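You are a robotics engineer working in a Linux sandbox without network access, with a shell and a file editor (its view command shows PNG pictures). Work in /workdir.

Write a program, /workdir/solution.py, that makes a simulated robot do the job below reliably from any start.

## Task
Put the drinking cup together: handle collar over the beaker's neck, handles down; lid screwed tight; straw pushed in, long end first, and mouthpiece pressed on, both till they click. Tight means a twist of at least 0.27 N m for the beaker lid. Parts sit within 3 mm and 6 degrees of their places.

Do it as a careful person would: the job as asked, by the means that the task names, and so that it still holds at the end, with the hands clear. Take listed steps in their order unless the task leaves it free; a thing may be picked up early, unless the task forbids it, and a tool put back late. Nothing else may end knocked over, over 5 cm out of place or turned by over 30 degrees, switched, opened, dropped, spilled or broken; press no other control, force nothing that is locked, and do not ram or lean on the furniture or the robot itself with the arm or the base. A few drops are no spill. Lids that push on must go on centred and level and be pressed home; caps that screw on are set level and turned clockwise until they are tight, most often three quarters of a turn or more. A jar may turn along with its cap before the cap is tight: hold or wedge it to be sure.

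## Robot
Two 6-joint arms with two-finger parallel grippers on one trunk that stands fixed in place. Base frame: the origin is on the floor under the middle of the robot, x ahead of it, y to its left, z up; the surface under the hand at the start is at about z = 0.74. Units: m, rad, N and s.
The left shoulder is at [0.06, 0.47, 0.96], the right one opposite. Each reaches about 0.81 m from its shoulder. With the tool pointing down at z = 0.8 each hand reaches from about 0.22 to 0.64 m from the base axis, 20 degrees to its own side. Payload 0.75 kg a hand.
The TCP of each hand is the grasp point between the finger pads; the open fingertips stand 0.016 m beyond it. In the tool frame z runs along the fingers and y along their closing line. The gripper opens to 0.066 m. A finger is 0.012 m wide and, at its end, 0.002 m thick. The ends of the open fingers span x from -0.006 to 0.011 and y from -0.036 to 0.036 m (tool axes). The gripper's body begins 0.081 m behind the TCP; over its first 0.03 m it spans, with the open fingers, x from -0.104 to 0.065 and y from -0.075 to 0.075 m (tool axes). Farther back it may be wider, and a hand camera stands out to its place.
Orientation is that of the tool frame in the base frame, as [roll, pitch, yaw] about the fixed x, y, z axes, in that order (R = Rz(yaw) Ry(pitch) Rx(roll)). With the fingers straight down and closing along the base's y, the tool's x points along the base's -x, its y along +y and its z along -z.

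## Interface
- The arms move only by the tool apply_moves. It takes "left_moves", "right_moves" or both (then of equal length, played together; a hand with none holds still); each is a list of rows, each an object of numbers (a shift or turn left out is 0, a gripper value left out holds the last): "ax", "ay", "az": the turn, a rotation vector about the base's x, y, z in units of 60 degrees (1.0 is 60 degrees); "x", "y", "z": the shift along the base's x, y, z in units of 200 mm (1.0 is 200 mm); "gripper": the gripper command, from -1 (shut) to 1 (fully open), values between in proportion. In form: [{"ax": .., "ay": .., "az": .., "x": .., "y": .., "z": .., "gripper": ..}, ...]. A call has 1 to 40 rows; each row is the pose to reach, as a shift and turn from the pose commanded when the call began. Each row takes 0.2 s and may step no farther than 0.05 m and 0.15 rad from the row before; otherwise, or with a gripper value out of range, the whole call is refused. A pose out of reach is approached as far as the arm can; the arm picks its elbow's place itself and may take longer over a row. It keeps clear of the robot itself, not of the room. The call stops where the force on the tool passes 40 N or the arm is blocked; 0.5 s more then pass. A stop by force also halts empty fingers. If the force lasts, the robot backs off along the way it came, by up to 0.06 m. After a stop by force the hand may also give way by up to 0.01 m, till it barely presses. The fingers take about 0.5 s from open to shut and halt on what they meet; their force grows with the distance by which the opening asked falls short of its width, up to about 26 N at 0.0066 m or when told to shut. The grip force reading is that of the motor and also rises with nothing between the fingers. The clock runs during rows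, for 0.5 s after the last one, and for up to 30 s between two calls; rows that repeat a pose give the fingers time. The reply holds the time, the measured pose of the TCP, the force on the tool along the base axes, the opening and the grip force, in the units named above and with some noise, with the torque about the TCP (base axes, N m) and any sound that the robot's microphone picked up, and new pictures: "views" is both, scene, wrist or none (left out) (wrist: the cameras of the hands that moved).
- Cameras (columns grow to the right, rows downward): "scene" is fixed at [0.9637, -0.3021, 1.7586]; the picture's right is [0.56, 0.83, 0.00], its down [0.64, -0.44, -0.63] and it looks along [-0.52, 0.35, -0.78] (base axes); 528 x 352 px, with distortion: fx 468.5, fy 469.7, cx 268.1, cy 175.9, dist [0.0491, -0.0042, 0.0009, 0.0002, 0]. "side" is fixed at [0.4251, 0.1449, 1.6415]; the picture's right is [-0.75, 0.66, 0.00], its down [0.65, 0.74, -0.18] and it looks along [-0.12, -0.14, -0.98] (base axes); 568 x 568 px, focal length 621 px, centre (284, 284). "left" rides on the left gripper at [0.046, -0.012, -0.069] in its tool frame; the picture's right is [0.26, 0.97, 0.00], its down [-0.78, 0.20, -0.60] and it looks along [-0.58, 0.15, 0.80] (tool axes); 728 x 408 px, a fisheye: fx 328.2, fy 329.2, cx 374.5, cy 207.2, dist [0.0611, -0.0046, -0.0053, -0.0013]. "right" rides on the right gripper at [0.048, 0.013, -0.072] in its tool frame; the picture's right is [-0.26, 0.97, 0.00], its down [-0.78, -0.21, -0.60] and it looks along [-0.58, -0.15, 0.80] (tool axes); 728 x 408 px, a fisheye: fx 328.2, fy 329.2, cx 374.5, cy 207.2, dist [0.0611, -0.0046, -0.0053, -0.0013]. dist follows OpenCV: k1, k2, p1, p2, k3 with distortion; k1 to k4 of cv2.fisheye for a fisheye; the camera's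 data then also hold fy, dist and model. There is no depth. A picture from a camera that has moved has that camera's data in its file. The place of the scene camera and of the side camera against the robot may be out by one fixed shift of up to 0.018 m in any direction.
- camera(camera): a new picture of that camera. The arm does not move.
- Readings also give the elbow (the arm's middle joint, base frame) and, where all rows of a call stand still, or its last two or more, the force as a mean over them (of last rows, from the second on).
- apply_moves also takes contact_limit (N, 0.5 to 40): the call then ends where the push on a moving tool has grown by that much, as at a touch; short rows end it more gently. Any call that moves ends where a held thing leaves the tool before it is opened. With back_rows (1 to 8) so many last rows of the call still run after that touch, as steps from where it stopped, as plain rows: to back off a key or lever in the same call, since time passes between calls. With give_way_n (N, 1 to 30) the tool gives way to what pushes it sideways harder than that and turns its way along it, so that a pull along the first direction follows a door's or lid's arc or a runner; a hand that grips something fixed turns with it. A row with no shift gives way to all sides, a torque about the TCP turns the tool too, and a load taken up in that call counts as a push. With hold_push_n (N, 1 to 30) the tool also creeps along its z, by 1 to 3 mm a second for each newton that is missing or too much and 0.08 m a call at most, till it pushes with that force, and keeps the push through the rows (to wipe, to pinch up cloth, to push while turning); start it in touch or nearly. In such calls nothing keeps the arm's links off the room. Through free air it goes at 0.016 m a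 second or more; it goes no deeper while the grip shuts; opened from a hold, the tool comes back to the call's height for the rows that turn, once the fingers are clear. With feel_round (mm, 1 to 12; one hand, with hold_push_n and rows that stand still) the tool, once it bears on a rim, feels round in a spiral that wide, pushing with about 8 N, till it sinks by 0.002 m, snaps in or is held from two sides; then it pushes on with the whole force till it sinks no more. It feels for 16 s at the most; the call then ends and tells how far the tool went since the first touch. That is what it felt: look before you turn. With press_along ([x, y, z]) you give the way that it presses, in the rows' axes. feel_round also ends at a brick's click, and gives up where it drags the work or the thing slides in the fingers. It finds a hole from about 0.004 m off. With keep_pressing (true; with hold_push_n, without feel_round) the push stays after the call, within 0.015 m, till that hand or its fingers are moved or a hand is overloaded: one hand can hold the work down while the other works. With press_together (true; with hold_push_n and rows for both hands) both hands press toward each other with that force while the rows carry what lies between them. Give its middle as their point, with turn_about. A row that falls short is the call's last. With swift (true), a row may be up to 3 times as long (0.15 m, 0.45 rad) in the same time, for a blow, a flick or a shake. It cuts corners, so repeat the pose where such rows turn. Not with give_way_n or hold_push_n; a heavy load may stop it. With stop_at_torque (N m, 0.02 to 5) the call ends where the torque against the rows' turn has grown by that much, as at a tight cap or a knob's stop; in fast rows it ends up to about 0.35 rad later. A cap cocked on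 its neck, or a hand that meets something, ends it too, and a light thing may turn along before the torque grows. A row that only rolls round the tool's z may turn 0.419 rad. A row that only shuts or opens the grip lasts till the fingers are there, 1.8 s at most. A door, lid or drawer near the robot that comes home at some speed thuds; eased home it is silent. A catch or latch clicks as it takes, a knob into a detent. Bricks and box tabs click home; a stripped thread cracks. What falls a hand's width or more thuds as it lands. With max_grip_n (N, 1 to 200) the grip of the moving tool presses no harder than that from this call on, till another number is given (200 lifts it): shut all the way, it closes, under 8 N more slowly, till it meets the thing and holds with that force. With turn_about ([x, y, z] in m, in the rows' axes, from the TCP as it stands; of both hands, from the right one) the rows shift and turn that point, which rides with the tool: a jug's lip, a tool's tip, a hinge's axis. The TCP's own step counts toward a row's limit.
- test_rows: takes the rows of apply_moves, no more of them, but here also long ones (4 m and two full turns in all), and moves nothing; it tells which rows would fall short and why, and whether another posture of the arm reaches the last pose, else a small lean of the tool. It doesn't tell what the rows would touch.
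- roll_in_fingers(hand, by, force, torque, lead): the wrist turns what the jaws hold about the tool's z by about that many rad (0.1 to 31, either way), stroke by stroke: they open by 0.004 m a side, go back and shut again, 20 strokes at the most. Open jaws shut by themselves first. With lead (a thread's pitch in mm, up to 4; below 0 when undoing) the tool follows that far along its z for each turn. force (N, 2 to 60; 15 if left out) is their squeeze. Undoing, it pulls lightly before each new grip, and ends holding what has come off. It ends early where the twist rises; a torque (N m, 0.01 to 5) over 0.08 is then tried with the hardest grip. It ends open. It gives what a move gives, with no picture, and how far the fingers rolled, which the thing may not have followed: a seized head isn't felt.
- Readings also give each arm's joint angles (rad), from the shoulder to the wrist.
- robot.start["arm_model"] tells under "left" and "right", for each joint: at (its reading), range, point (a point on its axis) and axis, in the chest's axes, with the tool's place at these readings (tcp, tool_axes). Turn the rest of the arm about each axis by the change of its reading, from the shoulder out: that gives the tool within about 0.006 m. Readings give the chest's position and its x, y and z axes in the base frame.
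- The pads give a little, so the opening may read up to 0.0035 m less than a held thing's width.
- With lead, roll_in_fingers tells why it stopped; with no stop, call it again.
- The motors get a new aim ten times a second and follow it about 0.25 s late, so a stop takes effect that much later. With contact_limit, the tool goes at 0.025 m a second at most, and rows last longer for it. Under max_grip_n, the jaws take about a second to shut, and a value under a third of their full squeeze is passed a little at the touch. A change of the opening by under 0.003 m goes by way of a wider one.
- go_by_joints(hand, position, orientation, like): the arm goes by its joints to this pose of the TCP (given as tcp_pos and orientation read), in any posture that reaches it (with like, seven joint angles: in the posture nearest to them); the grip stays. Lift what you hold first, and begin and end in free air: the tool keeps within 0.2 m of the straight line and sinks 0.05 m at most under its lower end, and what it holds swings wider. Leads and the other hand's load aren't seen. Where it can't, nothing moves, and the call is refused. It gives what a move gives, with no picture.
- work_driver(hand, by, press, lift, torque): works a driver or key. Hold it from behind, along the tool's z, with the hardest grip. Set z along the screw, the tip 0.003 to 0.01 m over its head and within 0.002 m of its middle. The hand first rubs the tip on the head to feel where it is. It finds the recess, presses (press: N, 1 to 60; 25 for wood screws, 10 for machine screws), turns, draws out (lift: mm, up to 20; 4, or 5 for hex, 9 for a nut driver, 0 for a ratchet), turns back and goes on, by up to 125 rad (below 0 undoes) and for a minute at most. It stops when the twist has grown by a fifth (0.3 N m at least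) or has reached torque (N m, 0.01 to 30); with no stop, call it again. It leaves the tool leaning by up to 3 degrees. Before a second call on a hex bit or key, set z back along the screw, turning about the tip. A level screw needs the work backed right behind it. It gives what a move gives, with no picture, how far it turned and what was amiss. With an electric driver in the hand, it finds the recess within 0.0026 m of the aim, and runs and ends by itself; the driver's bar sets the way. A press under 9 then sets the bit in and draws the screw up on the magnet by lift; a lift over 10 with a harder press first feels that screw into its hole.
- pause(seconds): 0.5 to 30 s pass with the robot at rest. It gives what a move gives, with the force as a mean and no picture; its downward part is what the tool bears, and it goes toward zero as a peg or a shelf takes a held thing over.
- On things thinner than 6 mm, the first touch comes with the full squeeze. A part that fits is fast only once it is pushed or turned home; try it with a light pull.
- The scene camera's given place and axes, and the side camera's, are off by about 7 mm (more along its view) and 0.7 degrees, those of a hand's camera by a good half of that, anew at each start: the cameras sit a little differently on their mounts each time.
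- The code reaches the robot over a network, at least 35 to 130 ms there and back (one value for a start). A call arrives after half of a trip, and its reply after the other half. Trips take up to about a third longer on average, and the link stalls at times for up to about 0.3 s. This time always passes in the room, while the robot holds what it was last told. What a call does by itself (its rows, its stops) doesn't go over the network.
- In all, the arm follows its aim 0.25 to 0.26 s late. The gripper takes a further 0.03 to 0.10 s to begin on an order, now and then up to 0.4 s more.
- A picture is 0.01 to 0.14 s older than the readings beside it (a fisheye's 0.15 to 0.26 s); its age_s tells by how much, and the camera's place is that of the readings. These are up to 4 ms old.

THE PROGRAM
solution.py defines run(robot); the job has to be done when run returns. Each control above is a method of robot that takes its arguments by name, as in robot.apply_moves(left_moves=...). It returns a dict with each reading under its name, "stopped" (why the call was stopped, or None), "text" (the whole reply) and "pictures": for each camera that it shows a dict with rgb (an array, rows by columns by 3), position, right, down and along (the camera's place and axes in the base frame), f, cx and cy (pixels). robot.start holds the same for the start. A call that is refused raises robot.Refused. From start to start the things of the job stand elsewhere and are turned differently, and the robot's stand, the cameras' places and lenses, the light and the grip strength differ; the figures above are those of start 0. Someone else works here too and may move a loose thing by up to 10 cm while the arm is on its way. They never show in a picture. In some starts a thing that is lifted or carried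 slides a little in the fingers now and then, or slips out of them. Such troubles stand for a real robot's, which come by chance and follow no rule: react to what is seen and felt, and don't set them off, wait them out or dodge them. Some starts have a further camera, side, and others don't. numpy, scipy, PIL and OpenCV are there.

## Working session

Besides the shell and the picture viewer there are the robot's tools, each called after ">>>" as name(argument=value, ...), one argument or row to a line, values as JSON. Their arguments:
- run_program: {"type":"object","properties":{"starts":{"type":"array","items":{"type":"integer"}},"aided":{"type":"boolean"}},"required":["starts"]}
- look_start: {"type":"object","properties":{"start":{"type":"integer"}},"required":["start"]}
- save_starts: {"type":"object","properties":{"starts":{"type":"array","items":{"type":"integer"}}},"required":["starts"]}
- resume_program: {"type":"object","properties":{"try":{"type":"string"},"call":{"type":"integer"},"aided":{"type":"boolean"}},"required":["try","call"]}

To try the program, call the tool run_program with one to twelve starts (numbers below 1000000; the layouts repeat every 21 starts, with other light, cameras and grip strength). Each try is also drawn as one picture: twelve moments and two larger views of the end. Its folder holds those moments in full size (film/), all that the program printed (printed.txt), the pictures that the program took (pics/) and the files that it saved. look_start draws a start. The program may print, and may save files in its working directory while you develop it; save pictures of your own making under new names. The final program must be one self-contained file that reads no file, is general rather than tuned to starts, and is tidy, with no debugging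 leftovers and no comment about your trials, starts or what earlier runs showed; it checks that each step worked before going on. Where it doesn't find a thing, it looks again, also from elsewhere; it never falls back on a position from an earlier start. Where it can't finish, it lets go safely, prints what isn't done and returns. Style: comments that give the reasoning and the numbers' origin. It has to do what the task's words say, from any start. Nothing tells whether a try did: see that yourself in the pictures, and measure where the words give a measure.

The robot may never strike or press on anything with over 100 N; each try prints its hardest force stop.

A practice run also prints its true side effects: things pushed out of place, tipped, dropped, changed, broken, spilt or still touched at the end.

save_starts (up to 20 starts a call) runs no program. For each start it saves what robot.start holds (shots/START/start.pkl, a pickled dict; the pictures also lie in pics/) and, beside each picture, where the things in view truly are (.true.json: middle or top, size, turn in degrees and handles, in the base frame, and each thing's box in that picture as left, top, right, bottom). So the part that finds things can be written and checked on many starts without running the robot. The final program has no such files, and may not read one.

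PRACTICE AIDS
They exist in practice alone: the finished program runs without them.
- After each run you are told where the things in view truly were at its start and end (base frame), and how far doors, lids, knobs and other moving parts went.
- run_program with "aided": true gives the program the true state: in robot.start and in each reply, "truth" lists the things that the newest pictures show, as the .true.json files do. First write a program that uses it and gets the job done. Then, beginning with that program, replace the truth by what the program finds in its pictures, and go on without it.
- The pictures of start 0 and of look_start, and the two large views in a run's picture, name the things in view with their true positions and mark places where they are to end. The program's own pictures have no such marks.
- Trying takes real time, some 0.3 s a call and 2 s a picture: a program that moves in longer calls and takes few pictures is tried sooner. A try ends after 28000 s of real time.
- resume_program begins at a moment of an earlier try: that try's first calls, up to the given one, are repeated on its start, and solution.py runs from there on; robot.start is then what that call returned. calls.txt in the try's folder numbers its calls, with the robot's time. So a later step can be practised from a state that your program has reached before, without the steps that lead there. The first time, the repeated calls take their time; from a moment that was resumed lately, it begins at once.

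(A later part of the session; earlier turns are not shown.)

```bash
cd /workdir && cat src/50_world.py src/20_shapes.py; cat dev/hooks.py dev/few.py dev/mk.sh
```

```text
# ---------------------------------------------------------------------------------------------
# What is known of the room
# ---------------------------------------------------------------------------------------------

def root(covariance):
    values, vectors = np.linalg.eigh(covariance)
    return vectors * np.sqrt(np.maximum(values, 0))


def box(x, y, z):
    return bar(list(itertools.product(x, y)), 2, *z)


# The hand behind its fingers (tool axes, mm): rail, bracket, camera and wrist.
HAND_BOXES = (((-45, 35), (-75, 75), (-125, -66)), ((-108, -40), (-28, 28), (-130, -78)),
              ((30, 66), (-30, 30), (-110, -60)), ((-35, 35), (-35, 35), (-230, -125)))
HAND_SHAPE = [piece for limits in HAND_BOXES for piece in box(*limits)]


class World:
    """One Kalman filter over both arms' errors and all things' poses.

    Each picture ties a hand to the things that it shows, and the things stand on a level table
    of known height. So the arms calibrate themselves as they look, and both come to agree on
    where things are."""

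    def __init__(self, robot):
        self.robot = robot
        self.arms = {name: Arm(robot, name) for name in ("left", "right")}
        self.poses, self.parents = {}, {}  # A thing rides on the table (None), a hand or a thing.
        self.seen = set()  # In the last look.
        self.missing = set(SHAPES) - set(IN_HOLDER)  # Not found yet, or not where they should be.
        sizes = {**dict.fromkeys(self.arms, len(ARM_ERRORS)), **dict.fromkeys(SHAPES, 6)}
        ends = np.cumsum(list(sizes.values()))
        self.blocks = {name: slice(end - size, end) for (name, size), end in zip(sizes.items(), ends)}
        self.covariance = np.zeros((ends[-1], ends[-1]))
        for name in self.arms:
            self.covariance[self.blocks[name], self.blocks[name]] = np.diag(ARM_ERRORS ** 2)
        self.clutter = np.empty((0, 3))  # Points on things that have no part in the job.
        self.last_joints = {name: arm.joints for name, arm in self.arms.items()}

    def pose(self, name):
        if name is None:
            return np.eye(4)
        if name in self.arms:
            return self.arms[name].pose()
        return self.pose(self.parents[name]) @ self.poses[name]

    def place(self, name):
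        return self.pose(name)[:3, 3]

    def riders(self, name):
        return [rider for rider, parent in self.parents.items() if parent == name]

    def put(self, name, pose, parent, ways):
        """Forgets a thing's past; it is now at `pose` (base frame) and rides on `parent`."""
        self.poses[name], self.parents[name] = inverse(self.pose(parent)) @ pose, parent
        block = self.blocks[name]
        self.covariance[block] = self.covariance[:, block] = 0
        self.covariance[block, block] = ways @ ways.T
        self.missing.discard(name)

    def loosen(self, name, factor):
        """A thing may have been jolted: by `factor` times what it drifts between two looks."""
        ways = factor * self.drift(name)
        self.covariance[self.blocks[name], self.blocks[name]] += ways @ ways.T

    def drift(self, name):
        if self.parents[name] is None:
            return on_table(0.6 * MM, 0.6 * DEG)
        if self.parents[name] in self.arms:  # It turns about the pads, most easily round their line.
            return spread([0.4 * MM, 0.2 * MM, 0.4 * MM], [0.3 * DEG, 0.7 * DEG, 0.3 * DEG],
                          lever=10 * MM * EZ - self.poses[name][:3, 3])
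        return spread(0.15 * MM, [0.3 * DEG, 0.3 * DEG, 1.5 * DEG])

    def lose(self, name):
        """A thing has left the hand and lies somewhere under where it was."""
        self.put(name, resting(name, middle_of(name, self.pose(name))), None, on_table(10 * MM, 5 * DEG))
        self.missing.add(name)

    def note_drops(self):
        """Jaws that have shut on nothing have lost their load."""
        for arm in self.arms.values():
            for name in self.riders(arm.name):
                if arm.gap < 3 * MM:
                    self.lose(name)

    def picture(self, arm, data=None):
        data = data or self.robot.camera(camera=arm.name)["pictures"][arm.name]
        blinds = finger_shape(arm.gap)
        for other in self.arms.values():
            if other is not arm:
                relative = inverse(arm.pose()) @ other.pose()
                blinds += [carry(relative, piece) for piece in finger_shape(other.gap) + HAND_SHAPE]
        return Picture(data, None, arm.mount, arm.grey, blinds)

    def fit(self, pictures, names):
        """Fits the named things in the pictures (by hand). Returns the guesses, and how their
        unknowns bear on the filter's state."""
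        count = len(self.covariance)
        drifts = np.zeros((count, count))
        for name in self.poses:
            drifts[self.blocks[name], self.blocks[name]] = self.drift(name)
        ways = np.c_[root(self.covariance), drifts]
        unknowns = Unknowns(2 * count, [slice(count + self.blocks[name].start, count + self.blocks[name].stop)
                                        for name in self.poses])
        guesses = {name: Guess(arm.pose(), arm.error_effects() @ ways[self.blocks[name]], unknowns)
                   for name, arm in self.arms.items()}
        guesses.update({name: Guess(pose, ways[self.blocks[name]], unknowns, name=name)
                        for name, pose in self.poses.items()})
        for name, parent in self.parents.items():
            guesses[name].parent = guesses.get(parent)
        for name, picture in pictures.items():
            picture.carrier = guesses[name]
        shown = [guesses[name] for name in names]
        fit_edges(pictures.values(), shown)
        if any(g.expected >= 20 and g.share() < 0.75 for g in shown):
            # Something is farther off than edges reach: go by the patches of colour first.
            plain = unknowns.values, sum(g.support for g in shown)
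            unknowns.values = np.zeros(2 * count)
            fit_blobs(pictures.values(), shown, 50)
            fit_edges(pictures.values(), shown, (14, 9, 9, 5, 3, 2))
            if sum(g.support for g in shown) < plain[1]:
                unknowns.values = plain[0]
                fit_edges(pictures.values(), shown, (5, 3, 2))
        return guesses, ways, unknowns

    def look(self, *arms, data=None):
        """Takes a picture with each of these hands and brings all that they show up to date."""
        for name, arm in self.arms.items():
            # Play and bending change the errors a little with every move.
            travel = min(norm(arm.joints - self.last_joints[name]), 1.0)
            joints = np.arange(6) + self.blocks[name].start
            self.covariance[joints, joints] += 0.0004 ** 2 + 0.002 ** 2 * travel
            self.last_joints[name] = arm.joints
        self.note_drops()
        pictures = {arm.name: self.picture(arm, data and data[arm.name]) for arm in arms}
        names, searched = set(self.poses), set()
        while True:
            guesses, ways, unknowns = self.fit(pictures, sorted(names))
            wrong = [name for name in names if guesses[name].expected >= 12 and guesses[name].share() < 0.55]
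            if wrong:
                # One misplaced thing drags the fit of the others, so drop the worst and fit again.
                worst = min(wrong, key=lambda name: guesses[name].share())
                names.remove(worst)
                vouched_for = any(guesses[rider].support >= 30 and guesses[rider].share() > 0.55
                                  for rider in self.riders(worst))
                if guesses[worst].expected >= 30 and not vouched_for:
                    self.missing.add(worst)
                continue
            sought = [name for name in SHAPES if name in self.missing - searched]
            searched.update(sought)
            # Finding a thing also finds what rides on it.
            found = [name for name in sought if name in self.missing and self.refind(name, pictures)]
            if not found:
                break
            names.update(found, *map(self.riders, found))
        self.covariance = ways @ unknowns.covariance @ ways.T
        for name, arm in self.arms.items():
            arm.errors = arm.errors + ways[self.blocks[name]] @ unknowns.values
        for name in self.poses:
            self.poses[name] = guesses[name].pose()
        self.seen = {name for name in names if guesses[name].support >= 15}
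        if self.parents.get("lid") == "beaker" and {"collar", "lid"} <= self.seen:
            self.seen.add("beaker")  # From above, they hide it.
        self.missing -= self.seen
        return pictures, guesses

    def likely_poses(self, name):
        """Where a missing thing may be other than on the table, as (pose, parent, reach in pixels)."""
        parent = self.parents.get(name)
        if parent in self.arms:  # Turned between the pads.
            hand = self.pose(parent)
            return [(turned(self.pose(name), turn(hand[:3, 1] * angle * DEG), carry(hand, 10 * MM * EZ)), parent, 30)
                    for angle in range(-90, 91, 5)]
        poses = []
        if name in IN_HOLDER and "holder" in self.poses:
            poses.append((self.pose("holder") @ make_pose(IN_HOLDER[name]), "holder", 5))
        if name in SEAT and name in self.poses and "beaker" in self.poses:
            seat = shifted(self.pose("beaker"), SEAT[name] * EZ)
            poses += [(pose, "beaker", 12) for pose in (all_round(seat, 60)[:30] if name == "collar" else [seat])]
        return poses

    def refind(self, name, pictures):
        """Makes a new guess at a missing thing: at a likely place, or else anywhere on the table."""
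        likely = self.likely_poses(name)
        scores = np.zeros(len(likely))
        for picture in pictures.values():
            others = [picture.mask(other) for other in SHAPES if other != name and other != "holder"]
            hidden = np.isfinite(picture.blinds) | np.any(others, axis=0)
            scores = np.maximum(scores, [slide(picture, name, pose, hidden, reach)[1] for pose, _, reach in likely])
        if likely and scores.max() > 0.5:
            pose, parent, _ = likely[scores.argmax()]
            self.put(name, pose, parent, spread(2 * MM, 2 * DEG, lever=middle_of(name, np.eye(4))))
            self.loosen(name, 5)
            return True
        if self.parents.get(name) in self.arms:
            return False  # The jaws are still on it.
        for picture in pictures.values():
            carrier = picture.carrier
            pose = search(picture, name, root(carrier.ways @ carrier.unknowns.covariance @ carrier.ways.T))
            if pose is not None and name == "holder":
                pose = self.orient_holder(picture, pose)
            if pose is not None:
                self.put(name, pose, None, on_table(20 * MM, 6 * DEG))
                for part, spot in IN_HOLDER.items():
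                    if name == "holder" and self.parents.get(part, name) == name:
                        self.put(part, pose @ make_pose(spot), name, spread([0.6 * MM, 0.6 * MM, 0.3 * MM], 1.5 * DEG))
                self.missing -= set(self.riders(name))
                return True
        return False

    def block_out(self, picture, names):
        """Has a picture treat these things as it treats the fingers: as hiding what is behind them."""
        drawn = [picture.draw(SHAPES[name], picture.seen_from(self.pose(name))) for name in names]
        picture.blinds = np.min(drawn + [picture.blinds], axis=0)

    def locate(self, name, pictures, place):
        """Finds a thing that may have fallen any way, even onto another, in pictures from several sides."""
        for picture in pictures:
            self.block_out(picture, set(self.poses) - self.missing - {name, *self.riders(name)})

        def tried(pose, doubt):
            ways = any_way(name, pose, doubt * MM, doubt * DEG)
            merit, pose = trial(pictures, name, pose, ways, spread(1.5 * MM, 0.3 * DEG))
            if merit and name == "lid":
                merit += np.mean([hole_contrast(picture, pose) for picture in pictures])
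            return merit, pose

        fits = [(0, None)] + [tried(pose, 10) for pose in free_poses(pictures, name, place)]
        merit, pose = max(fits, key=lambda item: item[0])
        # A pose that it was likely to take anyway stands unless another fits clearly better.
        if name not in self.missing and tried(self.pose(name), 1)[0] >= merit - 0.1:
            return
        if merit and name == "beaker" and lean(pose) < 20 * DEG:
            self.put(name, resting(name, middle_of(name, pose)), None, on_table(10 * MM, 5 * DEG))
        elif merit:
            on_cup = name != "beaker" and norm((middle_of(name, pose) - self.place("beaker"))[:2]) < 20 * MM
            parent = "beaker" if on_cup else None
            self.put(name, pose, parent, any_way(name, inverse(self.pose(parent)) @ pose, 4 * MM, 5 * DEG))

    def orient_holder(self, picture, pose):
        """The block looks the same turned half round: what stands in it tells which way it is."""
        parts = [part for part in IN_HOLDER if self.parents.get(part, "holder") == "holder"]
        both = [pose, turned(pose, turn(np.pi * EZ))]
        scores = [sum(slide(picture, part, way @ make_pose(IN_HOLDER[part]), np.isfinite(picture.blinds), 5)[1]
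                      for part in parts) for way in both]
        return both[np.argmax(scores)] if not parts or abs(scores[0] - scores[1]) > 0.25 else None


# ---------------------------------------------------------------------------------------------
# Shapes. Each is a list of convex pieces, with its origin in the middle of its underside.
# The sizes (mm) were measured by fitting these outlines to close pictures of the parts.
# ---------------------------------------------------------------------------------------------

PIECE = 18  # Longest piece, mm: the fisheye bends longer edges by more than a pixel.


def sweep(first, last):
    """The convex pieces between two like polygons."""
    count = int(np.ceil(norm((last - first).mean(0)) / PIECE))
    cuts = [first + (last - first) * t for t in np.linspace(0, 1, count + 1)]
    return [np.vstack(pair) * MM for pair in zip(cuts, cuts[1:])]


def lathe(profile):
    """A round body from its (radius, height) profile."""
    sides = 48 if max(r for r, _ in profile) > 10 else 20
    a = np.arange(sides) * 2 * np.pi / sides
    rings = [np.c_[r * np.cos(a), r * np.sin(a), np.full(sides, z)] for r, z in profile]
    return [piece for pair in zip(rings, rings[1:]) for piece in sweep(*pair)]


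def rounded(u0, u1, v0, v1, corner):
    """A rectangle with its corners cut off."""
    return np.array([(u + su * du, v + sv * dv) for u, su in ((u0, 1), (u1, -1))
                     for v, sv in ((v0, 1), (v1, -1)) for du, dv in ((corner, 0), (0, corner))])


def bar(section, axis, start, end):
    section = np.asarray(section, float)
    return sweep(np.insert(section, axis, start, axis=1), np.insert(section, axis, end, axis=1))


def lattice(x, y, z, step=15):
    """Points all through a box, about `step` apart."""
    return np.array(list(itertools.product(*[np.linspace(a, b, int((b - a) / step) + 2) for a, b in (x, y, z)]))) * MM


def thinned(points):
    return points[np.unique(np.floor(points / (8 * MM)), axis=0, return_index=True)[1]]


def collar_shape():
    """A ring with two L-shaped handles along x. It stands on the handles' ends."""
    wall = np.insert(rounded(27.15, 34.3, 49.4, 61.5, 0.5), 1, 0, axis=1)
    cuts = [wall @ turn(a * EZ) for a in np.linspace(0, 2 * np.pi, 37)]
    handle = (bar(rounded(-11, 11, 51.7, 60.3, 1.7), 0, 32, 64.5)
              + bar(rounded(56.1, 66.2, -11, 11, 1.7), 2, 0.8, 58.6))
    return ([piece for pair in zip(cuts, cuts[1:]) for piece in sweep(*pair)]
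            + handle + [piece * [-1, 1, 1] for piece in handle])


SHAPES = {
    # The beaker's grey foot hardly differs from the table, so only the white body is fitted.
    "beaker": lathe([(29, 8.5), (29, 68.3), (32, 68.3), (32, 71.9), (26.5, 71.9), (26.5, 98.4)]),
    "collar": collar_shape(),
    "lid": lathe([(30.9, 0.8), (30.9, 16.4), (29.2, 18.3), (8.5, 18.3), (8.5, 26.4)]),
    "holder": bar(rounded(-30.1, 30.1, 1.2, 23.5, 0.5), 0, -38, 38),
    "straw": lathe([(4.03, 0), (4.03, 92.4), (7.05, 92.4), (7.05, 105.8), (4.05, 105.8), (4.05, 131.7)]),
    "mouthpiece": lathe([(7.4, 0), (7.45, 14.9), (5.1, 21.1), (5.5, 27), (4.1, 29)]),
}
POINTS = {name: np.unique(np.vstack(shape).round(5), axis=0) for name, shape in SHAPES.items()}
POINTS["beaker"] = np.vstack([POINTS["beaker"]] + lathe([(37, 0), (37, 6)]))
HEIGHT = {name: points[:, 2].max() for name, points in POINTS.items()}
# Fewer points, to keep clear of. The holder's also cover its top and its peg.
CLOUDS = {name: thinned(points) for name, points in POINTS.items()}
CLOUDS["holder"] = np.vstack([CLOUDS["holder"], thinned(lattice((-38, 38), (-30, 30), (23.5, 23.5), 8)),
                              [22 * MM, 0, 34 * MM]])

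# The ways in which each thing can rest on the table, the likeliest first, as turns (degrees) about its x and y.
RESTS = {"beaker": [(0, 0)], "collar": [(0, 0), (65, 0), (180, 0), (0, 90)], "lid": [(0, 0), (180, 0), (90, 0)],
         "holder": [(0, 0)], "straw": [(88, 0), (0, 0)], "mouthpiece": [(0, 0), (90, 0)]}
# Where the straw (in a hole) and the mouthpiece (over a peg) stand in the holder.
IN_HOLDER = {"straw": np.array([-22, 0, 2]) * MM, "mouthpiece": np.array([22, 0, 24]) * MM}
# Height of each part's underside over the beaker's in the finished cup.
SEAT = {"collar": 22.5 * MM, "lid": 84 * MM, "straw": 18 * MM, "mouthpiece": 138.4 * MM}
# The same height where the part, coming down, first meets the cup ...
ENTRY = {"collar": 49 * MM, "lid": 98.4 * MM, "straw": 110.4 * MM, "mouthpiece": 149.7 * MM}
# ... and the middle of the end that meets it, in the part's own axes.
MOUTH = {name: EZ * (49.4 * MM if name == "collar" else 0) for name in SEAT}


def resting(name, place, yaw=0.0, tip=None):
    """The pose of a thing on the table with its middle over `place`."""
    tip = tip or RESTS[name][0]
    rotation = turn(yaw * EZ) @ turn(np.r_[tip, 0] * DEG)
    middle = rotation[:, 2] * HEIGHT[name] / 2
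    lowest = (POINTS[name] @ rotation[2]).min() if any(tip) else 0
    return make_pose([place[0] - middle[0], place[1] - middle[1], TABLE - lowest], rotation)


def all_rests(name, place, step):
    """All the ways in which a thing can lie at a place, turned by `step` degrees at a time."""
    for tip in RESTS[name]:
        repeat = 360 if sum(tip) % 180 else 180 if name in ("collar", "holder") else 1
        yield [resting(name, place, yaw * DEG, tip) for yaw in range(0, repeat, step)]


def look_alikes(name, pose):
    """The poses in which a part fills the same space."""
    return all_round(pose, 2 if name == "collar" else 24)


def middle_of(name, pose):
    return carry(pose, EZ * HEIGHT[name] / 2)


# ---- dev hooks ----
import re, os, pickle, time, traceback
np.set_printoptions(precision=1, suppress=True, linewidth=200)
_LOG = open('log.txt', 'w'); _S = {'n': 0, 'truth': {}, 'time': 0}
TN = {'beaker': 'drinking beaker', 'collar': 'handle collar', 'lid': 'beaker lid', 'straw': 'valve straw', 'mouthpiece': 'mouthpiece', 'holder': 'straw holder'}
def dbg(*a):
    a = [f'{x:.2f}' if isinstance(x, float) else x for x in a]
    _print(f"[{_S['n']} {_S['time']:.0f}s]", re.sub(r'(?<=\S) +', ' ', ' '.join(map(str, a))).replace('[ ', '[').replace('array', ''), file=_LOG); _LOG.flush()
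_print = print
def print(*a):
    dbg('PRINT', *a)
    if 'Error' in str(a) or 'error' in str(a): dbg(traceback.format_exc()); _print('CRASH', *a)
    if not QUIET: _print(*a)
QUIET = True
class _Rec:
    def __init__(s, r):
        s._r = r; s.start = r.start; s.Refused = r.Refused; s.calls = []; s._note(r.start)
    def _note(s, rep):
        for t in rep.get('truth') or []: _S['truth'][t['name']] = _S.setdefault('all', {})[t['name'], str(t.get('centre'))] = dict(t, n=_S['n'])
        _S['time'] = rep.get('time', _S['time'])
    def __getattr__(s, k):
        def f(**kw):
            _S['n'] += 1
            try: rep = getattr(s._r, k)(**kw)
            except s.Refused as e:
                dbg('REFUSED', k, e); s.calls.append((k, kw, str(e))); raise
            s._note(rep)
            c = dict(rep); c['pictures'] = {n: dict(p, rgb=cv2.imencode('.png', p['rgb'])[1]) for n, p in (rep.get('pictures') or {}).items()}
            s.calls.append((k, kw, c))
            for l in rep['text'].splitlines():
                if k != 'camera' and not l.startswith(('time', 'left_', 'right_', 'chest', 'left joints', 'right joints')): dbg('  TEXT', k, l)
            return rep
        return f
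def _overlay(pic, gs):
    im = pic.rgb[..., ::-1].astype(np.uint8).copy()
    cs, _ = cv2.findContours(np.isfinite(pic.blinds).astype(np.uint8), cv2.RETR_LIST, cv2.CHAIN_APPROX_NONE); cv2.drawContours(im, cs, -1, (0, 110, 0), 1)
    for g, hid in zip(gs, covers(pic, gs)):
        T = pic.seen_from(g.world()); P, _ = pic.outline(SHAPES[g.name], T)
        for u in np.rint(pic.project(carry(T, P))).astype(int):
            if pic.within(u): im[u[1], u[0]] = (128, 0, 128) if hid[u[1], u[0]] else (0, 0, 255)
    return im
_look = World.look
def _look2(self, *arms, **kw):
    t0 = time.process_time(); out = _look(self, *arms, **kw); pics, gs = out
    os.makedirs('ov', exist_ok=True)
    for h, p in pics.items(): cv2.imwrite(f"ov/{_S['n']:04d}_{h}.jpg", _overlay(p, [gs[n] for n in self.poses]), [1, 92, cv2.IMWRITE_JPEG_SAMPLING_FACTOR, cv2.IMWRITE_JPEG_SAMPLING_FACTOR_444])
    s = ''
    for n in self.poses:
        g = gs[n]
        if g.expected:
            s += f' {n[:3]} {g.support}/{g.expected}'
            t = _S['truth'].get(TN[n])
            if t and t['n'] >= _S['n'] - 1: s += str(np.rint((middle_of(n, self.pose(n)) - t['centre']) * 1e3).astype(int)) + (f"t{t['tilt']}/{lean(self.pose(n))/DEG:.0f}" if t['tilt'] or lean(self.pose(n)) > DEG else '')
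    dbg('look', ''.join(a.name[0] for a in arms), s, 'MISSING ' + str(self.missing) if self.missing else '', f'{time.process_time()-t0:.1f}s')
    SNAPS[_S['n']] = pickle.dumps(({k: v for k, v in self.__dict__.items() if k not in ('robot', 'arms', 'pictures')}, {n: {k: v for k, v in a.__dict__.items() if k not in ('robot', 'reply')} for n, a in self.arms.items()}))
    return out
SNAPS = {}
def restore(robot, path, n):
    wd, ad = pickle.loads(pickle.load(open(f'/workdir/runs/{path}/snaps.pkl', 'rb'))[n])
    s0, calls = pickle.load(open(f'/workdir/runs/{path}/calls.pkl', 'rb'))
    robot.start = {**s0, **robot.pause(seconds=.5)}
    w = World(robot); w.__dict__.update(wd)
    for k, a in w.arms.items(): a.__dict__.update(ad[k])
    return w
World.look = _look2
_run = run
def run(robot):
    r = _Rec(robot)
    try: _run(r)
    except Exception:
        dbg(traceback.format_exc()); _print('CRASH', traceback.format_exc()[-300:])
    finally:
        if not os.environ.get('REPLAY'): pickle.dump((robot.start, r.calls), open('calls.pkl', 'wb')); pickle.dump(SNAPS, open('snaps.pkl', 'wb'))
def tr(n):
    t = _S['truth'].get(TN[n]); return t and f"{n[:3]}{np.rint(np.array(t['centre'][:2]) * 1e3)} y{t['yaw']:.0f} t{t['tilt']} z{t['foot_top_z'][0]*1e3-740:.0f}" + ('' if t['n'] >= _S['n'] - 1 else 'OLD')
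def _trace(cls, *names):
    for nm in names:
        def mk(f, nm):
            def g(self, *a, **k):
                d = [x if isinstance(x, str) else x.name if isinstance(x, Arm) else f'{x.arm.name} c{x.cost:.1f} p{180-lean(x.grasp.tool)/DEG:.0f} w{x.grasp.width*1e3:.0f}' if isinstance(x, Plan) else '' for x in a]
                dbg('>', nm, *d); r = f(self, *a, **k)
                if nm in ('enter', 'stroke', 'watch') and (nm != 'watch' or not r): dbg('<', nm, r, *([a[0].twist] if nm == 'stroke' else [tr(a[0])] if nm == 'enter' else []))
                if nm == 'leave': dbg('< leave', self.world.poses[a[0]][:3, 3] * 1e3, lean(self.world.poses[a[0]]) / DEG, tr(a[0]), tr('beaker'))
                if nm == 'press': dbg('< press', a[1].heard)
                if nm == 'take': dbg('< take gap', a[1].arm.gap * 1e3, 'lean', lean(self.world.pose(a[0])) / DEG)
                if nm == 'inspect': dbg('< inspect', *[f'{n[:3]}{self.world.poses[n][:3, 3] * 1e3}{lean(self.world.poses[n]) / DEG:.1f}' for n in SEAT])
                return r
            return g
        setattr(cls, nm, mk(getattr(cls, nm), nm))
_trace(Job, 'find', 'take', 'set_down', 'fit', 'enter', 'press', 'press_again', 'leave', 'screw', 'stroke', 'recover', 'inspect', 'watch', 'park', 'put_aside')
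_trace(Planner, 'to_table')
_loc = World.locate
def _loc2(self, n, pictures, place):
    was = n not in self.missing and self.pose(n); _loc(self, n, pictures, place); t = _S['truth'].get(TN[n])
    dbg('PRINT locate', n, len(pictures), 'MISSING' if n in self.missing else ('kept' if was is not False and np.allclose(was, self.pose(n)) else 'new', self.parents[n], round(lean(self.pose(n)) / DEG), np.rint((middle_of(n, self.pose(n)) - (t['centre'] if t else 0)) * 1e3)), tr(n))
World.locate = _loc2
_fm = find_mount
def find_mount(p, g):
    m, sh = _fm(p, g); dbg('mount', sh, difference(p[0].mount, m) * 1e3); return m, sh
MOST_SETBACKS = 4
#!/bin/bash
# usage: mk.sh [extra files]  -> dev build with hooks
cd /workdir; cat src/*.py "$@" dev/hooks.py > solution.py
```

```bash
cd /workdir && cat src/40_arm.py; ls runs/023_start2112 runs/023_start2112/film; cat runs/023_start2112/printed.txt; sed -n 60,110p runs/023_start2112/calls.txt | cut -c1-110
```

```text
# ---------------------------------------------------------------------------------------------
# The arms
# ---------------------------------------------------------------------------------------------

class Setback(Exception):
    """A step went wrong; the state has to be looked at anew before it is tried again."""


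OPEN = 66 * MM
BLOCKED = 3.5 * MM  # A hand that is free ends less than this above where it was sent.
STILL = 0.0008  # Half a step of the joints' encoders, rad.
# Link lengths and the kink of the upper arm, worked out from robot.start["arm_model"].
UPPER_ARM, FOREARM, HAND, KINK = 0.3059, 0.3, 0.1997, 0.1959
HAND_AXES = np.array([[0, 0, 1], [0, 1, 0], [-1, 0, 0]])  # Of the tool, with the wrist straight.
# How far an arm's truth may lie from its readings: six joint zeros, the pose of its base, the
# pose of its tool. The sizes come from comparing readings with pictures.
ARM_ERRORS = np.r_[0.02, 0.015, 0.015, 0.05, 0.03, 0.06,
                   [4 * MM] * 3, [0.007] * 3, [0.5 * MM] * 3, [0.004] * 3]
# Rough joint stiffness, N m per rad, from the force readings against the lag behind the command.
STIFFNESS = np.array([100, 260, 240, 80, 70, 9])


class Arm:
    """One arm. Poses that go in and out are true ones, by the errors estimated so far."""

    def __init__(self, robot, name):
        self.robot, self.name = robot, name
        self.side = 1 if name == "right" else -1  # The arms mirror each other.
        model = robot.start["arm_model"][name]
        self.shoulder = np.round(robot.start["chest position"], 2) + model["point"][1]
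        self.limits = np.delete(model["range"], 2, axis=0)  # The third joint is a dummy.
        self.errors = np.zeros(len(ARM_ERRORS))
        self.trim = np.zeros((2, 6))  # What this arm's lags differ by from the usual ones.
        self.mount = self.grey = None
        self.heard = ""
        self.failed_grasps = []
        self.read(robot.start)
        self.aim = self.joints.copy()  # The joint angles last commanded.

    def read(self, reply):
        self.reply = reply
        self.heard += "".join(line for line in reply["text"].splitlines() if line.startswith("heard"))
        self.read_pose = make_pose(reply[self.name + "_tcp_pos"],
                                   Rotation.from_euler("xyz", reply[self.name + "_orientation"]).as_matrix())
        # The pose is given with more digits than the joint angles are.
        self.joints = self.backward(self.read_pose)
        if self.joints is None or min(self.joints[2], self.joints[4]) < 0.15:
            self.joints = np.delete(reply[self.name + "_joint angles"], 2)
        self.gap = reply[self.name + "_finger_gap"]
        self.squeeze = reply[self.name + "_grip_force"]
        self.twist = -self.read_pose[:3, 2] @ reply[self.name + "_wrist_torque"]  # Against turning clockwise.

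    def forward(self, q):
        waist = turn(self.side * q[0] * EZ)
        upper = waist @ turn((q[1] + KINK - np.pi / 2) * EY)
        fore = waist @ turn((q[1] + q[2] - np.pi / 2) * EY)
        tool = fore @ turn(self.side * q[3] * EX) @ turn(q[4] * EY) @ turn(self.side * q[5] * EX) @ HAND_AXES
        return make_pose(self.shoulder + UPPER_ARM * upper[:, 0] + FOREARM * fore[:, 0] + HAND * tool[:, 2], tool)

    def backward(self, pose):
        """Joint angles with the elbow up and the wrist bent down, or None if out of reach."""
        wrist = pose[:3, 3] - HAND * pose[:3, 2] - self.shoulder
        span = norm(wrist)
        if not 0.1 < span < UPPER_ARM + FOREARM:
            return None
        rise = np.arcsin(wrist[2] / span)
        upper = rise + np.arccos((UPPER_ARM ** 2 + span ** 2 - FOREARM ** 2) / (2 * UPPER_ARM * span))
        fore = rise - np.arccos((FOREARM ** 2 + span ** 2 - UPPER_ARM ** 2) / (2 * FOREARM * span))
        m = (turn(bearing(wrist) * EZ) @ turn(-fore * EY)).T @ pose[:3, :3] @ HAND_AXES.T
        return np.array([self.side * bearing(wrist), np.pi / 2 - KINK - upper, upper + KINK - fore,
                         self.side * np.arctan2(m[1, 0], -m[2, 0]), np.arccos(np.clip(m[0, 0], -1, 1)),
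                         self.side * np.arctan2(m[0, 1], m[0, 2])])

    def mountings(self, errors):
        """The errors of the base and of the tool as poses, to go before and after the arm's own."""
        base = moved(make_pose(self.shoulder), errors[6:12]) @ make_pose(-self.shoulder)
        return base, moved(np.eye(4), errors[12:])

    def pose_at(self, joints, errors=None):
        errors = self.errors if errors is None else errors
        base, tool = self.mountings(errors)
        return base @ self.forward(joints + errors[:6]) @ tool

    def pose(self):
        return self.pose_at(self.joints)

    def error_effects(self):
        """How the true pose changes with each of the errors."""
        pose = self.pose()
        return np.array([difference(pose, self.pose_at(self.joints, self.errors + step)) / 1e-5
                         for step in 1e-5 * np.eye(len(self.errors))]).T

    def joints_for(self, pose):
        """The readings at which the tool is truly at `pose`, or None if it can't go there."""
        base, tool = self.mountings(self.errors)
        joints = self.backward(inverse(base) @ pose @ inverse(tool))
        if joints is None:
            return None
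        joints = joints - self.errors[:6]
        within = (joints > self.limits[:, 0] + 0.05).all() and (joints < self.limits[:, 1] - 0.05).all()
        # With the elbow or the wrist straight, the arm stalls instead of following its rows;
        # turned backward, it meets the trunk.
        return joints if within and joints[2] > 0.35 and joints[4] > 0.15 and abs(joints[0]) < 1.6 else None

    def strain(self, pose):
        """0 for an easy pose, growing toward a straight elbow or wrist or a joint's end."""
        q = self.joints_for(pose)
        if q is None:
            return np.inf
        tight = np.maximum([(q[1] - 1.05) / 0.1, (0.95 - q[2]) / 0.3, (0.55 - q[4]) / 0.2, (q[4] - 1.9) / 0.15,
                            (abs(q[3]) - 0.6) / 0.9, (abs(q[5]) - 1.6) / 1.0], 0)
        return tight @ tight

    def lags(self, joints):
        """Reading less command for a joint that has moved up (row 0) or down (row 1) its scale.

        Weight and friction, both growing with the arm's reach, as measured on free moves."""
        reach = norm((self.forward(joints)[:3, 3] - self.shoulder)[:2])
        return self.trim + [[-0.002, 0.0065, 0.001, -0.002, 0, -0.002],
                            [0.002, 0.066 * reach, 0.013, 0.002, 0.0035, 0.002]]

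    def aims_for(self, path):
        """The commands under which the joints, lagging as they do, pass along `path`."""
        up, down = self.lags(self.joints)
        aims, last, lag = [], self.joints, np.clip(self.joints - self.aim, up - 0.003, down + 0.003)
        for joints in path:
            up, down = self.lags(joints)
            change = joints - last
            moves = abs(change) > STILL
            lag = np.where(moves, np.where(change > 0, up, down), lag)
            last = np.where(moves, joints, last)
            aims.append(joints - lag)
        return aims

    def play(self, aims, opening=None):
        """Commands these joint angles one after another."""
        fine = [self.aim]
        for aim in aims:
            step = difference(self.forward(fine[-1]), self.forward(aim))
            angle = max(norm(step[3:]), abs(aim - fine[-1]).max())
            count = int(max(norm(step[:3]) / 0.04, angle / 0.12)) + 1  # Under a row's limits.
            fine += list(np.linspace(fine[-1], aim, count + 1)[1:])
        for first in range(1, len(fine), 24):
            origin, rows = self.forward(self.aim), []
            for aim in fine[first:first + 24]:
                step = difference(origin, self.forward(aim)) / np.repeat([0.2, 60 * DEG], 3)
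                rows.append(dict(zip(("x", "y", "z", "ax", "ay", "az"), step.tolist())))
                if opening is not None:
                    rows[-1]["gripper"] = float(np.clip(2 * opening / OPEN - 1, -1, 1))
                self.aim = aim
            self.read(self.robot.apply_moves(**{self.name + "_moves": rows}))
            self.check_stop()

    def check_stop(self):
        if self.reply["stopped"] or "out of reach" in self.reply["text"]:
            self.aim = self.slack()
            raise Setback(f"the {self.name} hand fell short: {self.reply['stopped'] or 'out of reach'}")

    def slack(self):
        """The command under which the arm stays where it is and presses on nothing."""
        return self.joints - self.lags(self.joints).mean(0)

    def follow(self, poses, step):
        """Goes straight from pose to pose, by `step` a row."""
        path = []
        for start, end in zip([self.pose()] + poses, poses):
            way = difference(start, end)
            count = int(max(norm(way[:3]), norm(way[3:]) * 0.12) / step) + 1
            path += [self.joints_for(moved(start, way * (i + 1) / count)) for i in range(count)]
        if path[-1] is None:
            raise Setback(f"the {self.name} hand can't reach that far")
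        aims = self.aims_for([joints for joints in path if joints is not None])
        # A joint that reverses overshoots if its command jumps across the friction in one row.
        self.play([(self.aim + aims[0]) / 2] + aims)

    def move(self, target, step=20 * MM):
        """Goes straight toward a pose. Returns how far above it the hand ends."""
        self.follow([target], step)
        return self.pose()[2, 3] - target[2, 3]

    def settle(self, target, point=np.zeros(3), tolerance=0.5 * MM, tries=6):
        """Nudges the free hand until `point` (tool axes) is where `target` has it.

        The joints stick and slip by about a millimetre, so this may take a few goes; each one
        teaches their friction a little better. Height matters less than the place sideways."""
        for _ in range(tries):
            pose, before = self.pose(), self.joints
            miss = carry(target, point) - carry(pose, point)
            askew = norm(difference(pose, target)[3:])
            if norm(miss * [1, 1, 0.35]) < tolerance and askew < 0.8 * DEG:
                return
            goal = shifted(pose, miss) if askew < 0.4 * DEG else target
            if min(self.move(goal, 8 * MM), -miss[2]) > BLOCKED + 2 * MM:
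                raise Setback(f"something is in the way of the {self.name} hand")
            wanted = self.joints_for(goal)
            went = np.array([wanted > before + STILL, wanted < before - STILL])
            limit = np.array([2, 8, 6, 2, 4, 2]) * 0.001  # The spread among arms.
            self.trim = np.clip(self.trim + 0.3 * went * (self.joints - wanted), -limit, limit)

    def swing(self, target=None):
        """Goes by the joints through free air, or with no target stays. Either makes the commanded
        pose known again, which it isn't after a stop."""
        joints = self.joints if target is None else self.joints_for(target)
        if joints is None:
            raise Setback(f"the {self.name} hand can't reach that far")
        aim = self.slack() if target is None else self.aims_for([joints])[0]
        pose = self.forward(aim)
        try:
            self.read(self.robot.go_by_joints(
                hand=self.name, position=pose[:3, 3].tolist(), like=np.insert(aim, 2, 0).tolist(),
                orientation=Rotation.from_matrix(pose[:3, :3]).as_euler("xyz").tolist()))
        except self.robot.Refused as refusal:
            raise Setback(f"the {self.name} hand can't go there: {refusal}") from None
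        self.aim = aim
        self.check_stop()

    def pressing(self, force):
        """The command under which the fingertips press straight down on what they rest on.

        Each joint is led by just the torque that it has to give. A command that merely lay
        deeper would push sideways almost as hard as down, and tip the cup."""
        tips = 8 * MM * EZ
        here = carry(self.pose(), tips)[2]
        levers = np.array([carry(self.pose_at(self.joints + step), tips)[2] - here for step in 1e-5 * np.eye(6)]) / 1e-5
        return self.joints - self.lags(self.joints)[0] * [0, 1, 1, 0, 0, 0] - force * levers / STIFFNESS

    def jaws(self, opening):
        self.play([self.aim] * 2, opening)

    def down(self, position, tilt=0.0, heading=None):
        """A pose with the fingers down, leaning by `tilt` toward `heading` (default: straight out)."""
        heading = bearing(np.asarray(position) - self.shoulder) if heading is None else heading
        return make_pose(position, turn(heading * EZ) @ turn((np.pi - tilt) * EY))

    def at_height(self, pose, height):
        """The pose brought to this height, leaning outward as far as the reach demands."""
        allowed = min(self.strain(pose), 10)
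        pose = shifted(pose, (height - pose[2, 3]) * EZ)
        axis = unit(np.cross(pose[:3, 3] - self.shoulder, EZ))
        leans = [turned(pose, turn(axis * angle * DEG)) for angle in range(0, 50, 5)]
        return leans[np.argmin([max(self.strain(leaning) - allowed, 1) + i / 6 for i, leaning in enumerate(leans)])]

    def lift(self, by):
        self.move(self.at_height(self.pose(), self.pose()[2, 3] + by), 8 * MM)


runs/023_start2112:
calls.txt
film
film.png
pics
printed.txt
solution.py

runs/023_start2112/film:
00_0s.png
01_25s.png
02_55s.png
03_84s.png
04_102s.png
05_161s.png
06_198s.png
07_270s.png
08_324s.png
09_409s.png
10_503s.png
11_604s.png
Setback: the right hand fell short: stopped in row 1 (left hand): the held thing left the tool; the commanded pose is now the measured one
Setback: no hand can take the collar as it lies
Setback: no hand can take the collar as it lies
Setback: no hand can take the collar as it lies
Setback: no hand can take the collar as it lies
Setback: no hand can take the collar as it lies
Setback: no hand can take the collar as it lies
Setback: no hand can take the collar as it lies
Setback: no hand can take the collar as it lies
Setback: no hand can take the collar as it lies
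Setback: no hand can take the collar as it lies
Setback: no hand can take the collar as it lies
Setback: no hand can take the collar as it lies
Setback: no hand can take the collar as it lies
Setback: no hand can take the collar as it lies
Setback: no hand can take the collar as it lies
Not done: the collar isn't fitted.
Not done: the lid isn't fitted.
Not done: the straw isn't fitted.
Not done: the mouthpiece isn't fitted.
60 87.3 s apply_moves
61 88.9 s apply_moves
62 89.8 s go_by_joints
63 92.0 s apply_moves
64 92.2 s camera
65 96.1 s apply_moves
66 96.2 s camera
67 101.7 s apply_moves
68 105.1 s apply_moves
69 105.2 s camera
70 123.9 s go_by_joints
71 124.7 s go_by_joints
72 126.3 s apply_moves
73 129.7 s apply_moves
74 132.5 s apply_moves
75 132.6 s camera
76 136.3 s apply_moves
77 136.4 s camera
78 139.6 s apply_moves
79 142.8 s apply_moves
80 142.9 s camera
81 161.4 s go_by_joints
82 162.2 s go_by_joints
83 163.8 s apply_moves
84 167.2 s apply_moves
85 170.1 s apply_moves
86 170.2 s camera
87 173.8 s apply_moves
88 173.9 s camera
89 177.0 s apply_moves
90 180.2 s apply_moves
91 180.3 s camera
92 197.7 s go_by_joints
93 198.6 s go_by_joints
94 200.2 s apply_moves
95 203.5 s apply_moves
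96 206.4 s apply_moves
97 206.5 s camera
98 209.8 s apply_moves
99 209.9 s camera
100 213.1 s apply_moves
101 216.3 s apply_moves
102 216.4 s camera
103 233.4 s go_by_joints
104 234.2 s go_by_joints
105 235.8 s apply_moves
106 239.2 s apply_moves
107 242.0 s apply_moves
108 242.1 s camera
109 245.5 s apply_moves
110 245.6 s camera
```

```bash
cd /workdir && ls runs/023_start2112/pics | head -80; sed -n 50,64p runs/023_start2112/calls.txt; cat src/30_vision.py | sed -n 230,438p
```

```text
000_left.json
000_left.png
000_right.json
000_right.png
000_scene.json
000_scene.png
000_side.json
000_side.png
003_left.json
003_left.png
005_left.json
005_left.png
008_left.json
008_left.png
012_right.json
012_right.png
014_right.json
014_right.png
016_right.json
016_right.png
019_left.json
019_left.png
021_left.json
021_left.png
024_right.json
024_right.png
026_right.json
026_right.png
030_left.json
030_left.png
032_left.json
032_left.png
037_left.json
037_left.png
040_left.json
040_left.png
044_left.json
044_left.png
046_left.json
046_left.png
053_left.json
053_left.png
057_left.json
057_left.png
059_left.json
059_left.png
063_left.json
063_left.png
066_left.json
066_left.png
076_left.json
076_left.png
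079_left.json
079_left.png
083_right.json
083_right.png
091_left.json
091_left.png
093_left.json
093_left.png
097_right.json
097_right.png
105_left.json
105_left.png
107_left.json
107_left.png
111_right.json
111_right.png
118_left.json
118_left.png
121_left.json
121_left.png
124_right.json
124_right.png
131_left.json
131_left.png
133_left.json
133_left.png
137_right.json
137_right.png
50 74.1 s camera
51 75.3 s apply_moves
52 76.9 s apply_moves
53 77.0 s camera
54 78.4 s apply_moves
55 80.6 s apply_moves
56 80.7 s camera
57 84.4 s apply_moves
58 85.3 s apply_moves
59 86.1 s go_by_joints
60 87.3 s apply_moves
61 88.9 s apply_moves
62 89.8 s go_by_joints
63 92.0 s apply_moves
64 92.2 s camera
            rows[:, index] = 0.2
            for sign, chain in ((1, guess.chain()), (-1, picture.carrier.chain())):
                for link in chain:
                    rows[:, :count] += sign * link.effect(world, pulls)
            miss = ((flat - pixels) * normals).sum(1) + 0.2 * state[index]
            weight = 1 / (noise * (1 + (miss / tolerance) ** 2)) ** 2
            normal_matrix += rows.T @ (rows * weight[:, None])
            gradient += rows.T @ (miss * weight)
        covariance = np.linalg.inv(normal_matrix)
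        state = state - covariance @ gradient
        unknowns.values, unknowns.covariance = state[:count], covariance[:count, :count]


def covers(picture, guesses):
    """For each guess, where in the picture something nearer hides it (with a few pixels to spare)."""
    things = {link for guess in guesses for link in guess.chain() if link.name}  # With those that they ride on.
    drawn = {thing.name: picture.draw(SHAPES[thing.name], picture.seen_from(thing.world())) for thing in things}
    wider = {name: cv2.erode(image, np.ones((7, 7))) for name, image in drawn.items()}
    blinds = cv2.erode(picture.blinds, np.ones((7, 7)))
    result = []
    for guess in guesses:
        # Distances are those of the pieces' middles, so in doubt a thing counts as hidden.
        # What stands in the holder is seen against it, though.
        hidden = blinds < wider[guess.name] + 12 * MM
        for name, image in wider.items():
            if name != guess.name:
                hidden |= image < wider[guess.name] + (0 if name == "holder" else 12 * MM)
        result.append(hidden)
    return result


def fit_edges(pictures, guesses, reaches=(9, 5, 3, 2)):
    """Draws the outlines of the guesses onto the edges, looking less far (pixels) each time."""
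    for reach in reaches:
        matches = []
        for guess in guesses:
            guess.support = guess.expected = 0
        for picture in pictures:
            for guess, hidden in zip(guesses, covers(picture, guesses)):
                pose = picture.seen_from(guess.world())
                points, normals = picture.outline(SHAPES[guess.name], pose)
                if not len(points):
                    continue
                pixels = picture.project(carry(pose, points))
                free = sample(np.uint8(hidden), pixels[None], cv2.INTER_NEAREST)[0] == 0
                offsets, found, doubt = picture.edges(guess.name, pixels, normals, reach)
                use = free & found
                guess.support += (use & (abs(offsets) < 1.3)).sum()
                guess.expected += (free & ~doubt).sum()
                if use.sum() >= 8:
                    # Neighbouring points err alike: all of them count as about 30 independent ones.
                    noise = 0.15 * reach * np.sqrt(1 + use.sum() / 30)
                    matches.append((picture, guess, points[use], normals[use],
                                    (pixels + normals * offsets[:, None])[use], noise))
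        if matches:
            adjust(matches, 0.6 * reach)


def slide(picture, name, pose, hidden, reach):
    """The shift (pixels) that best lays a silhouette on a patch of its colour, and how well (to 1)."""
    inside = np.isfinite(picture.draw(SHAPES[name], picture.seen_from(pose))).astype(np.uint8)
    area = cv2.countNonZero(inside)
    if area < 20:
        return np.zeros(2), 0.0
    around = cv2.dilate(inside, np.ones((9, 9)))
    x, y, w, h = cv2.boundingRect(around)
    box = np.s_[y:y + h, x:x + w]
    pattern = 2 * inside[box].astype(np.float32) - around[box]
    window = np.s_[y:y + h + 2 * reach, x:x + w + 2 * reach]
    coloured, unknown = (np.pad(image, reach)[window].astype(np.float32)
                         for image in (picture.mask(name), hidden & ~picture.mask(name)))
    score = cv2.matchTemplate(coloured, pattern, cv2.TM_CCORR)
    shown = area - cv2.matchTemplate(unknown, inside[box].astype(np.float32), cv2.TM_CCORR)
    far = norm(np.moveaxis(np.indices(score.shape), 0, -1) - reach) / reach
    _, best, _, at = cv2.minMaxLoc(score / (0.7 * shown + 0.3 * area) * (1 - 0.1 * far))
    return np.array(at) - reach, best


def fit_blobs(pictures, guesses, reach):
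    """Brings the guesses near enough to the patches of their colours for fit_edges to take over."""
    matches = []
    for picture in pictures:
        for guess, hidden in zip(guesses, covers(picture, guesses)):
            shift, quality = slide(picture, guess.name, guess.world(), hidden, reach)
            shown = picture.within(picture.pixel(carry(guess.world(), POINTS[guess.name])))
            if quality > 0.45 and shown.mean() > 0.4:
                middle = np.tile(POINTS[guess.name][shown].mean(0), (2, 1))
                pixels = picture.pixel(carry(guess.world(), middle)) + shift
                matches.append((picture, guess, middle, np.eye(2), pixels, 1.5))
    if matches:
        adjust(matches, 3 * reach)


def on_work_area(point):
    """The part of the table that the hands can reach, in front of the robot's base plate."""
    return 0.15 < point[0] < 0.85 and abs(point[1]) < 0.45


def patches(picture, name):
    """Places on the table where a patch of the thing's colour has about the thing's size."""
    mask = cv2.morphologyEx(picture.mask(name).astype(np.uint8), cv2.MORPH_OPEN, np.ones((2, 2)))
    _, _, stats, centres = cv2.connectedComponentsWithStats(cv2.morphologyEx(mask, cv2.MORPH_CLOSE, np.ones((5, 5))))
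    places = []
    for area, centre in zip(stats[1:, cv2.CC_STAT_AREA], centres[1:]):
        level = middle_of(name, resting(name, (0, 0)))[2]
        place = picture.point_at_height(centre, level)
        if area >= 15 and on_work_area(place):
            pose = picture.seen_from(resting(name, place))
            ratio = area / max(np.isfinite(picture.draw(SHAPES[name], pose)).sum(), 1)
            if 0.25 < ratio < 3.5:
                places.append((abs(np.log(ratio)), place))
    return [place for _, place in sorted(places, key=lambda item: item[0])[:4]]


def on_table(shift, yaw):
    return spread([shift, shift, 0], [0, 0, yaw])


def any_way(name, pose, shift, tilt):
    return spread(shift, tilt, lever=middle_of(name, pose) - pose[:3, 3])


def trial(pictures, name, pose, ways, camera_ways):
    """Fits one guess at a thing's pose by itself. Returns its merit (to 2; 0 if it is wrong) and the pose."""
    pictures = [copy.copy(picture) for picture in pictures]
    guess, *carriers = independent((pose, ways, name), *[(p.carrier.world(), camera_ways, None) for p in pictures])
    for picture, carrier in zip(pictures, carriers):
        picture.carrier = carrier
    fit_edges(pictures, [guess], (12, 9, 6, 4, 3, 2))
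    fills = sorted(slide(p, name, guess.pose(), np.isfinite(p.blinds), 1)[1] for p in pictures)[-2:]
    sunk = max(TABLE - 2 * MM - carry(guess.pose(), POINTS[name])[:, 2].min(), 0)
    holds = guess.support >= 18 and guess.share() > 0.65 and fills[0] > 0.5 and sunk < 12 * MM
    return holds * (guess.share() + np.mean(fills) - sunk / (50 * MM)), guess.pose()


def hole_contrast(picture, pose):
    """How clearly (0 to about 0.5) the lid's dark hole shows where this pose has it: on top of the
    spout, or on the floor of the hollow side. Its outline is much the same either way up."""
    pose = picture.seen_from(pose)
    height = 26.4 if pose[:3, 2] @ pose[:3, 3] < 0 else 16
    points = np.array([(0, 0, height)] + [(6.5 * np.cos(a), 6.5 * np.sin(a), height) for a in np.arange(12) * 30 * DEG])
    pixels = picture.project(carry(pose, points * MM + lattice((-2, 2), (-2, 2), (0, 0), 1)[:, None]))
    blue = sample(picture.rgb, pixels)[..., 2] + 1
    on_lid = (sample(picture.strength("lid"), pixels)[:, 1:] > FAINT).all(1)
    return np.clip(on_lid * (1 - blue[:, 0] / np.percentile(blue[:, 1:], 20, axis=1)), 0, 0.5).max()


def search(picture, name, camera_ways):
    """The pose of a thing that rests as usual anywhere on the table in this picture, or None."""
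    if name == "beaker":  # The parts that are on it already hide some of it.
        picture = copy.copy(picture)
        picture.blinds = np.where(picture.mask("collar") | picture.mask("lid"), np.float32(0), picture.blinds)

    def slid(pose):
        shift, fill = slide(picture, name, pose, np.isfinite(picture.blinds), 40)
        middle = middle_of(name, pose)
        return fill, shifted(pose, picture.point_at_height(picture.pixel(middle) + shift, middle[2]) - middle)

    fits = [(0, None)]
    for place in patches(picture, name):
        starts = sorted(map(slid, next(all_rests(name, place, 12))), key=lambda item: -item[0])
        fits += [trial([picture], name, pose, on_table(10 * MM, 10 * DEG), camera_ways)
                 for fill, pose in starts[:3] if fill > 0.25]
    return max(fits, key=lambda item: item[0])[1]


def free_poses(pictures, name, place):
    """Poses near a place, tilted any way, in which a thing covers little but its own colour in
    all these pictures. They are found by climbing from many random ones."""
    apart = [cv2.distanceTransform(np.uint8(~picture.mask(name)), cv2.DIST_L2, 3) for picture in pictures]

    def reward(points):
        """For rows of points: 1 if all lie on the colour, a half for those that can't be seen."""
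        total = 0
        for picture, distances in zip(pictures, apart):
            pixels = picture.pixel(points)
            hidden = sample(picture.blinds, pixels, cv2.INTER_NEAREST) < norm(points - picture.camera()[:3, 3])
            total += np.where(picture.within(pixels), np.maximum(6 / (6 + sample(distances, pixels)), hidden / 2), 0.5)
        return (total * (points[..., 2] > TABLE - 4 * MM)).mean(1) / len(pictures)

    def merits(turns, middles):
        return reward(model @ turns.reshape(-1, 3, 3).transpose(0, 2, 1) + middles.reshape(-1, 1, 3))

    room = lattice((-180, 180), (-180, 180), (5, 160), 9.5) + [*place[:2], TABLE]
    coloured = reward(room[:, None])
    if coloured.max() < 0.75:
        return []
    rng, middle = np.random.default_rng(0), middle_of(name, np.eye(4))
    model = rng.permutation(CLOUDS[name])[:60] - middle
    turns = Rotation.from_quat(rng.normal(size=(4000, 4))).as_matrix()
    middles = rng.choice(room[coloured > 0.9 * coloured.max()], 4000)
    middles -= np.einsum("nij,nj->ni", turns, rng.choice(model, 4000))
    best = np.argsort(-merits(turns, middles))[:50]
    for scale in np.geomspace(1, 0.08, 16):
        steps = rng.normal(size=(50, 30, 6)) * np.linspace(0, scale, 30)[:, None]
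        twists = Rotation.from_rotvec(0.6 * steps[..., 3:].reshape(-1, 3)).as_matrix().reshape(50, 30, 3, 3)
        turns, middles = twists @ turns[best][:, None], middles[best][:, None] + 15 * MM * steps[..., :3]
        values = merits(turns, middles).reshape(50, 30)
        order = np.argsort(-values.max(1))
        best = order, values.argmax(1)[order]
    poses = []
    for pose in map(make_pose, middles[best], turns[best]):
        if all(abs(pose[:3, 2] @ other[:3, 2]) < np.cos(15 * DEG) for other in poses[2:]):
            poses.append(pose)
    # The colour alone hardly tells one end of a thing from the other.
    return [pose @ make_pose(rotation=turn(over * EX)) @ make_pose(-middle)
            for pose in poses[:8] for over in (0, np.pi)]
```

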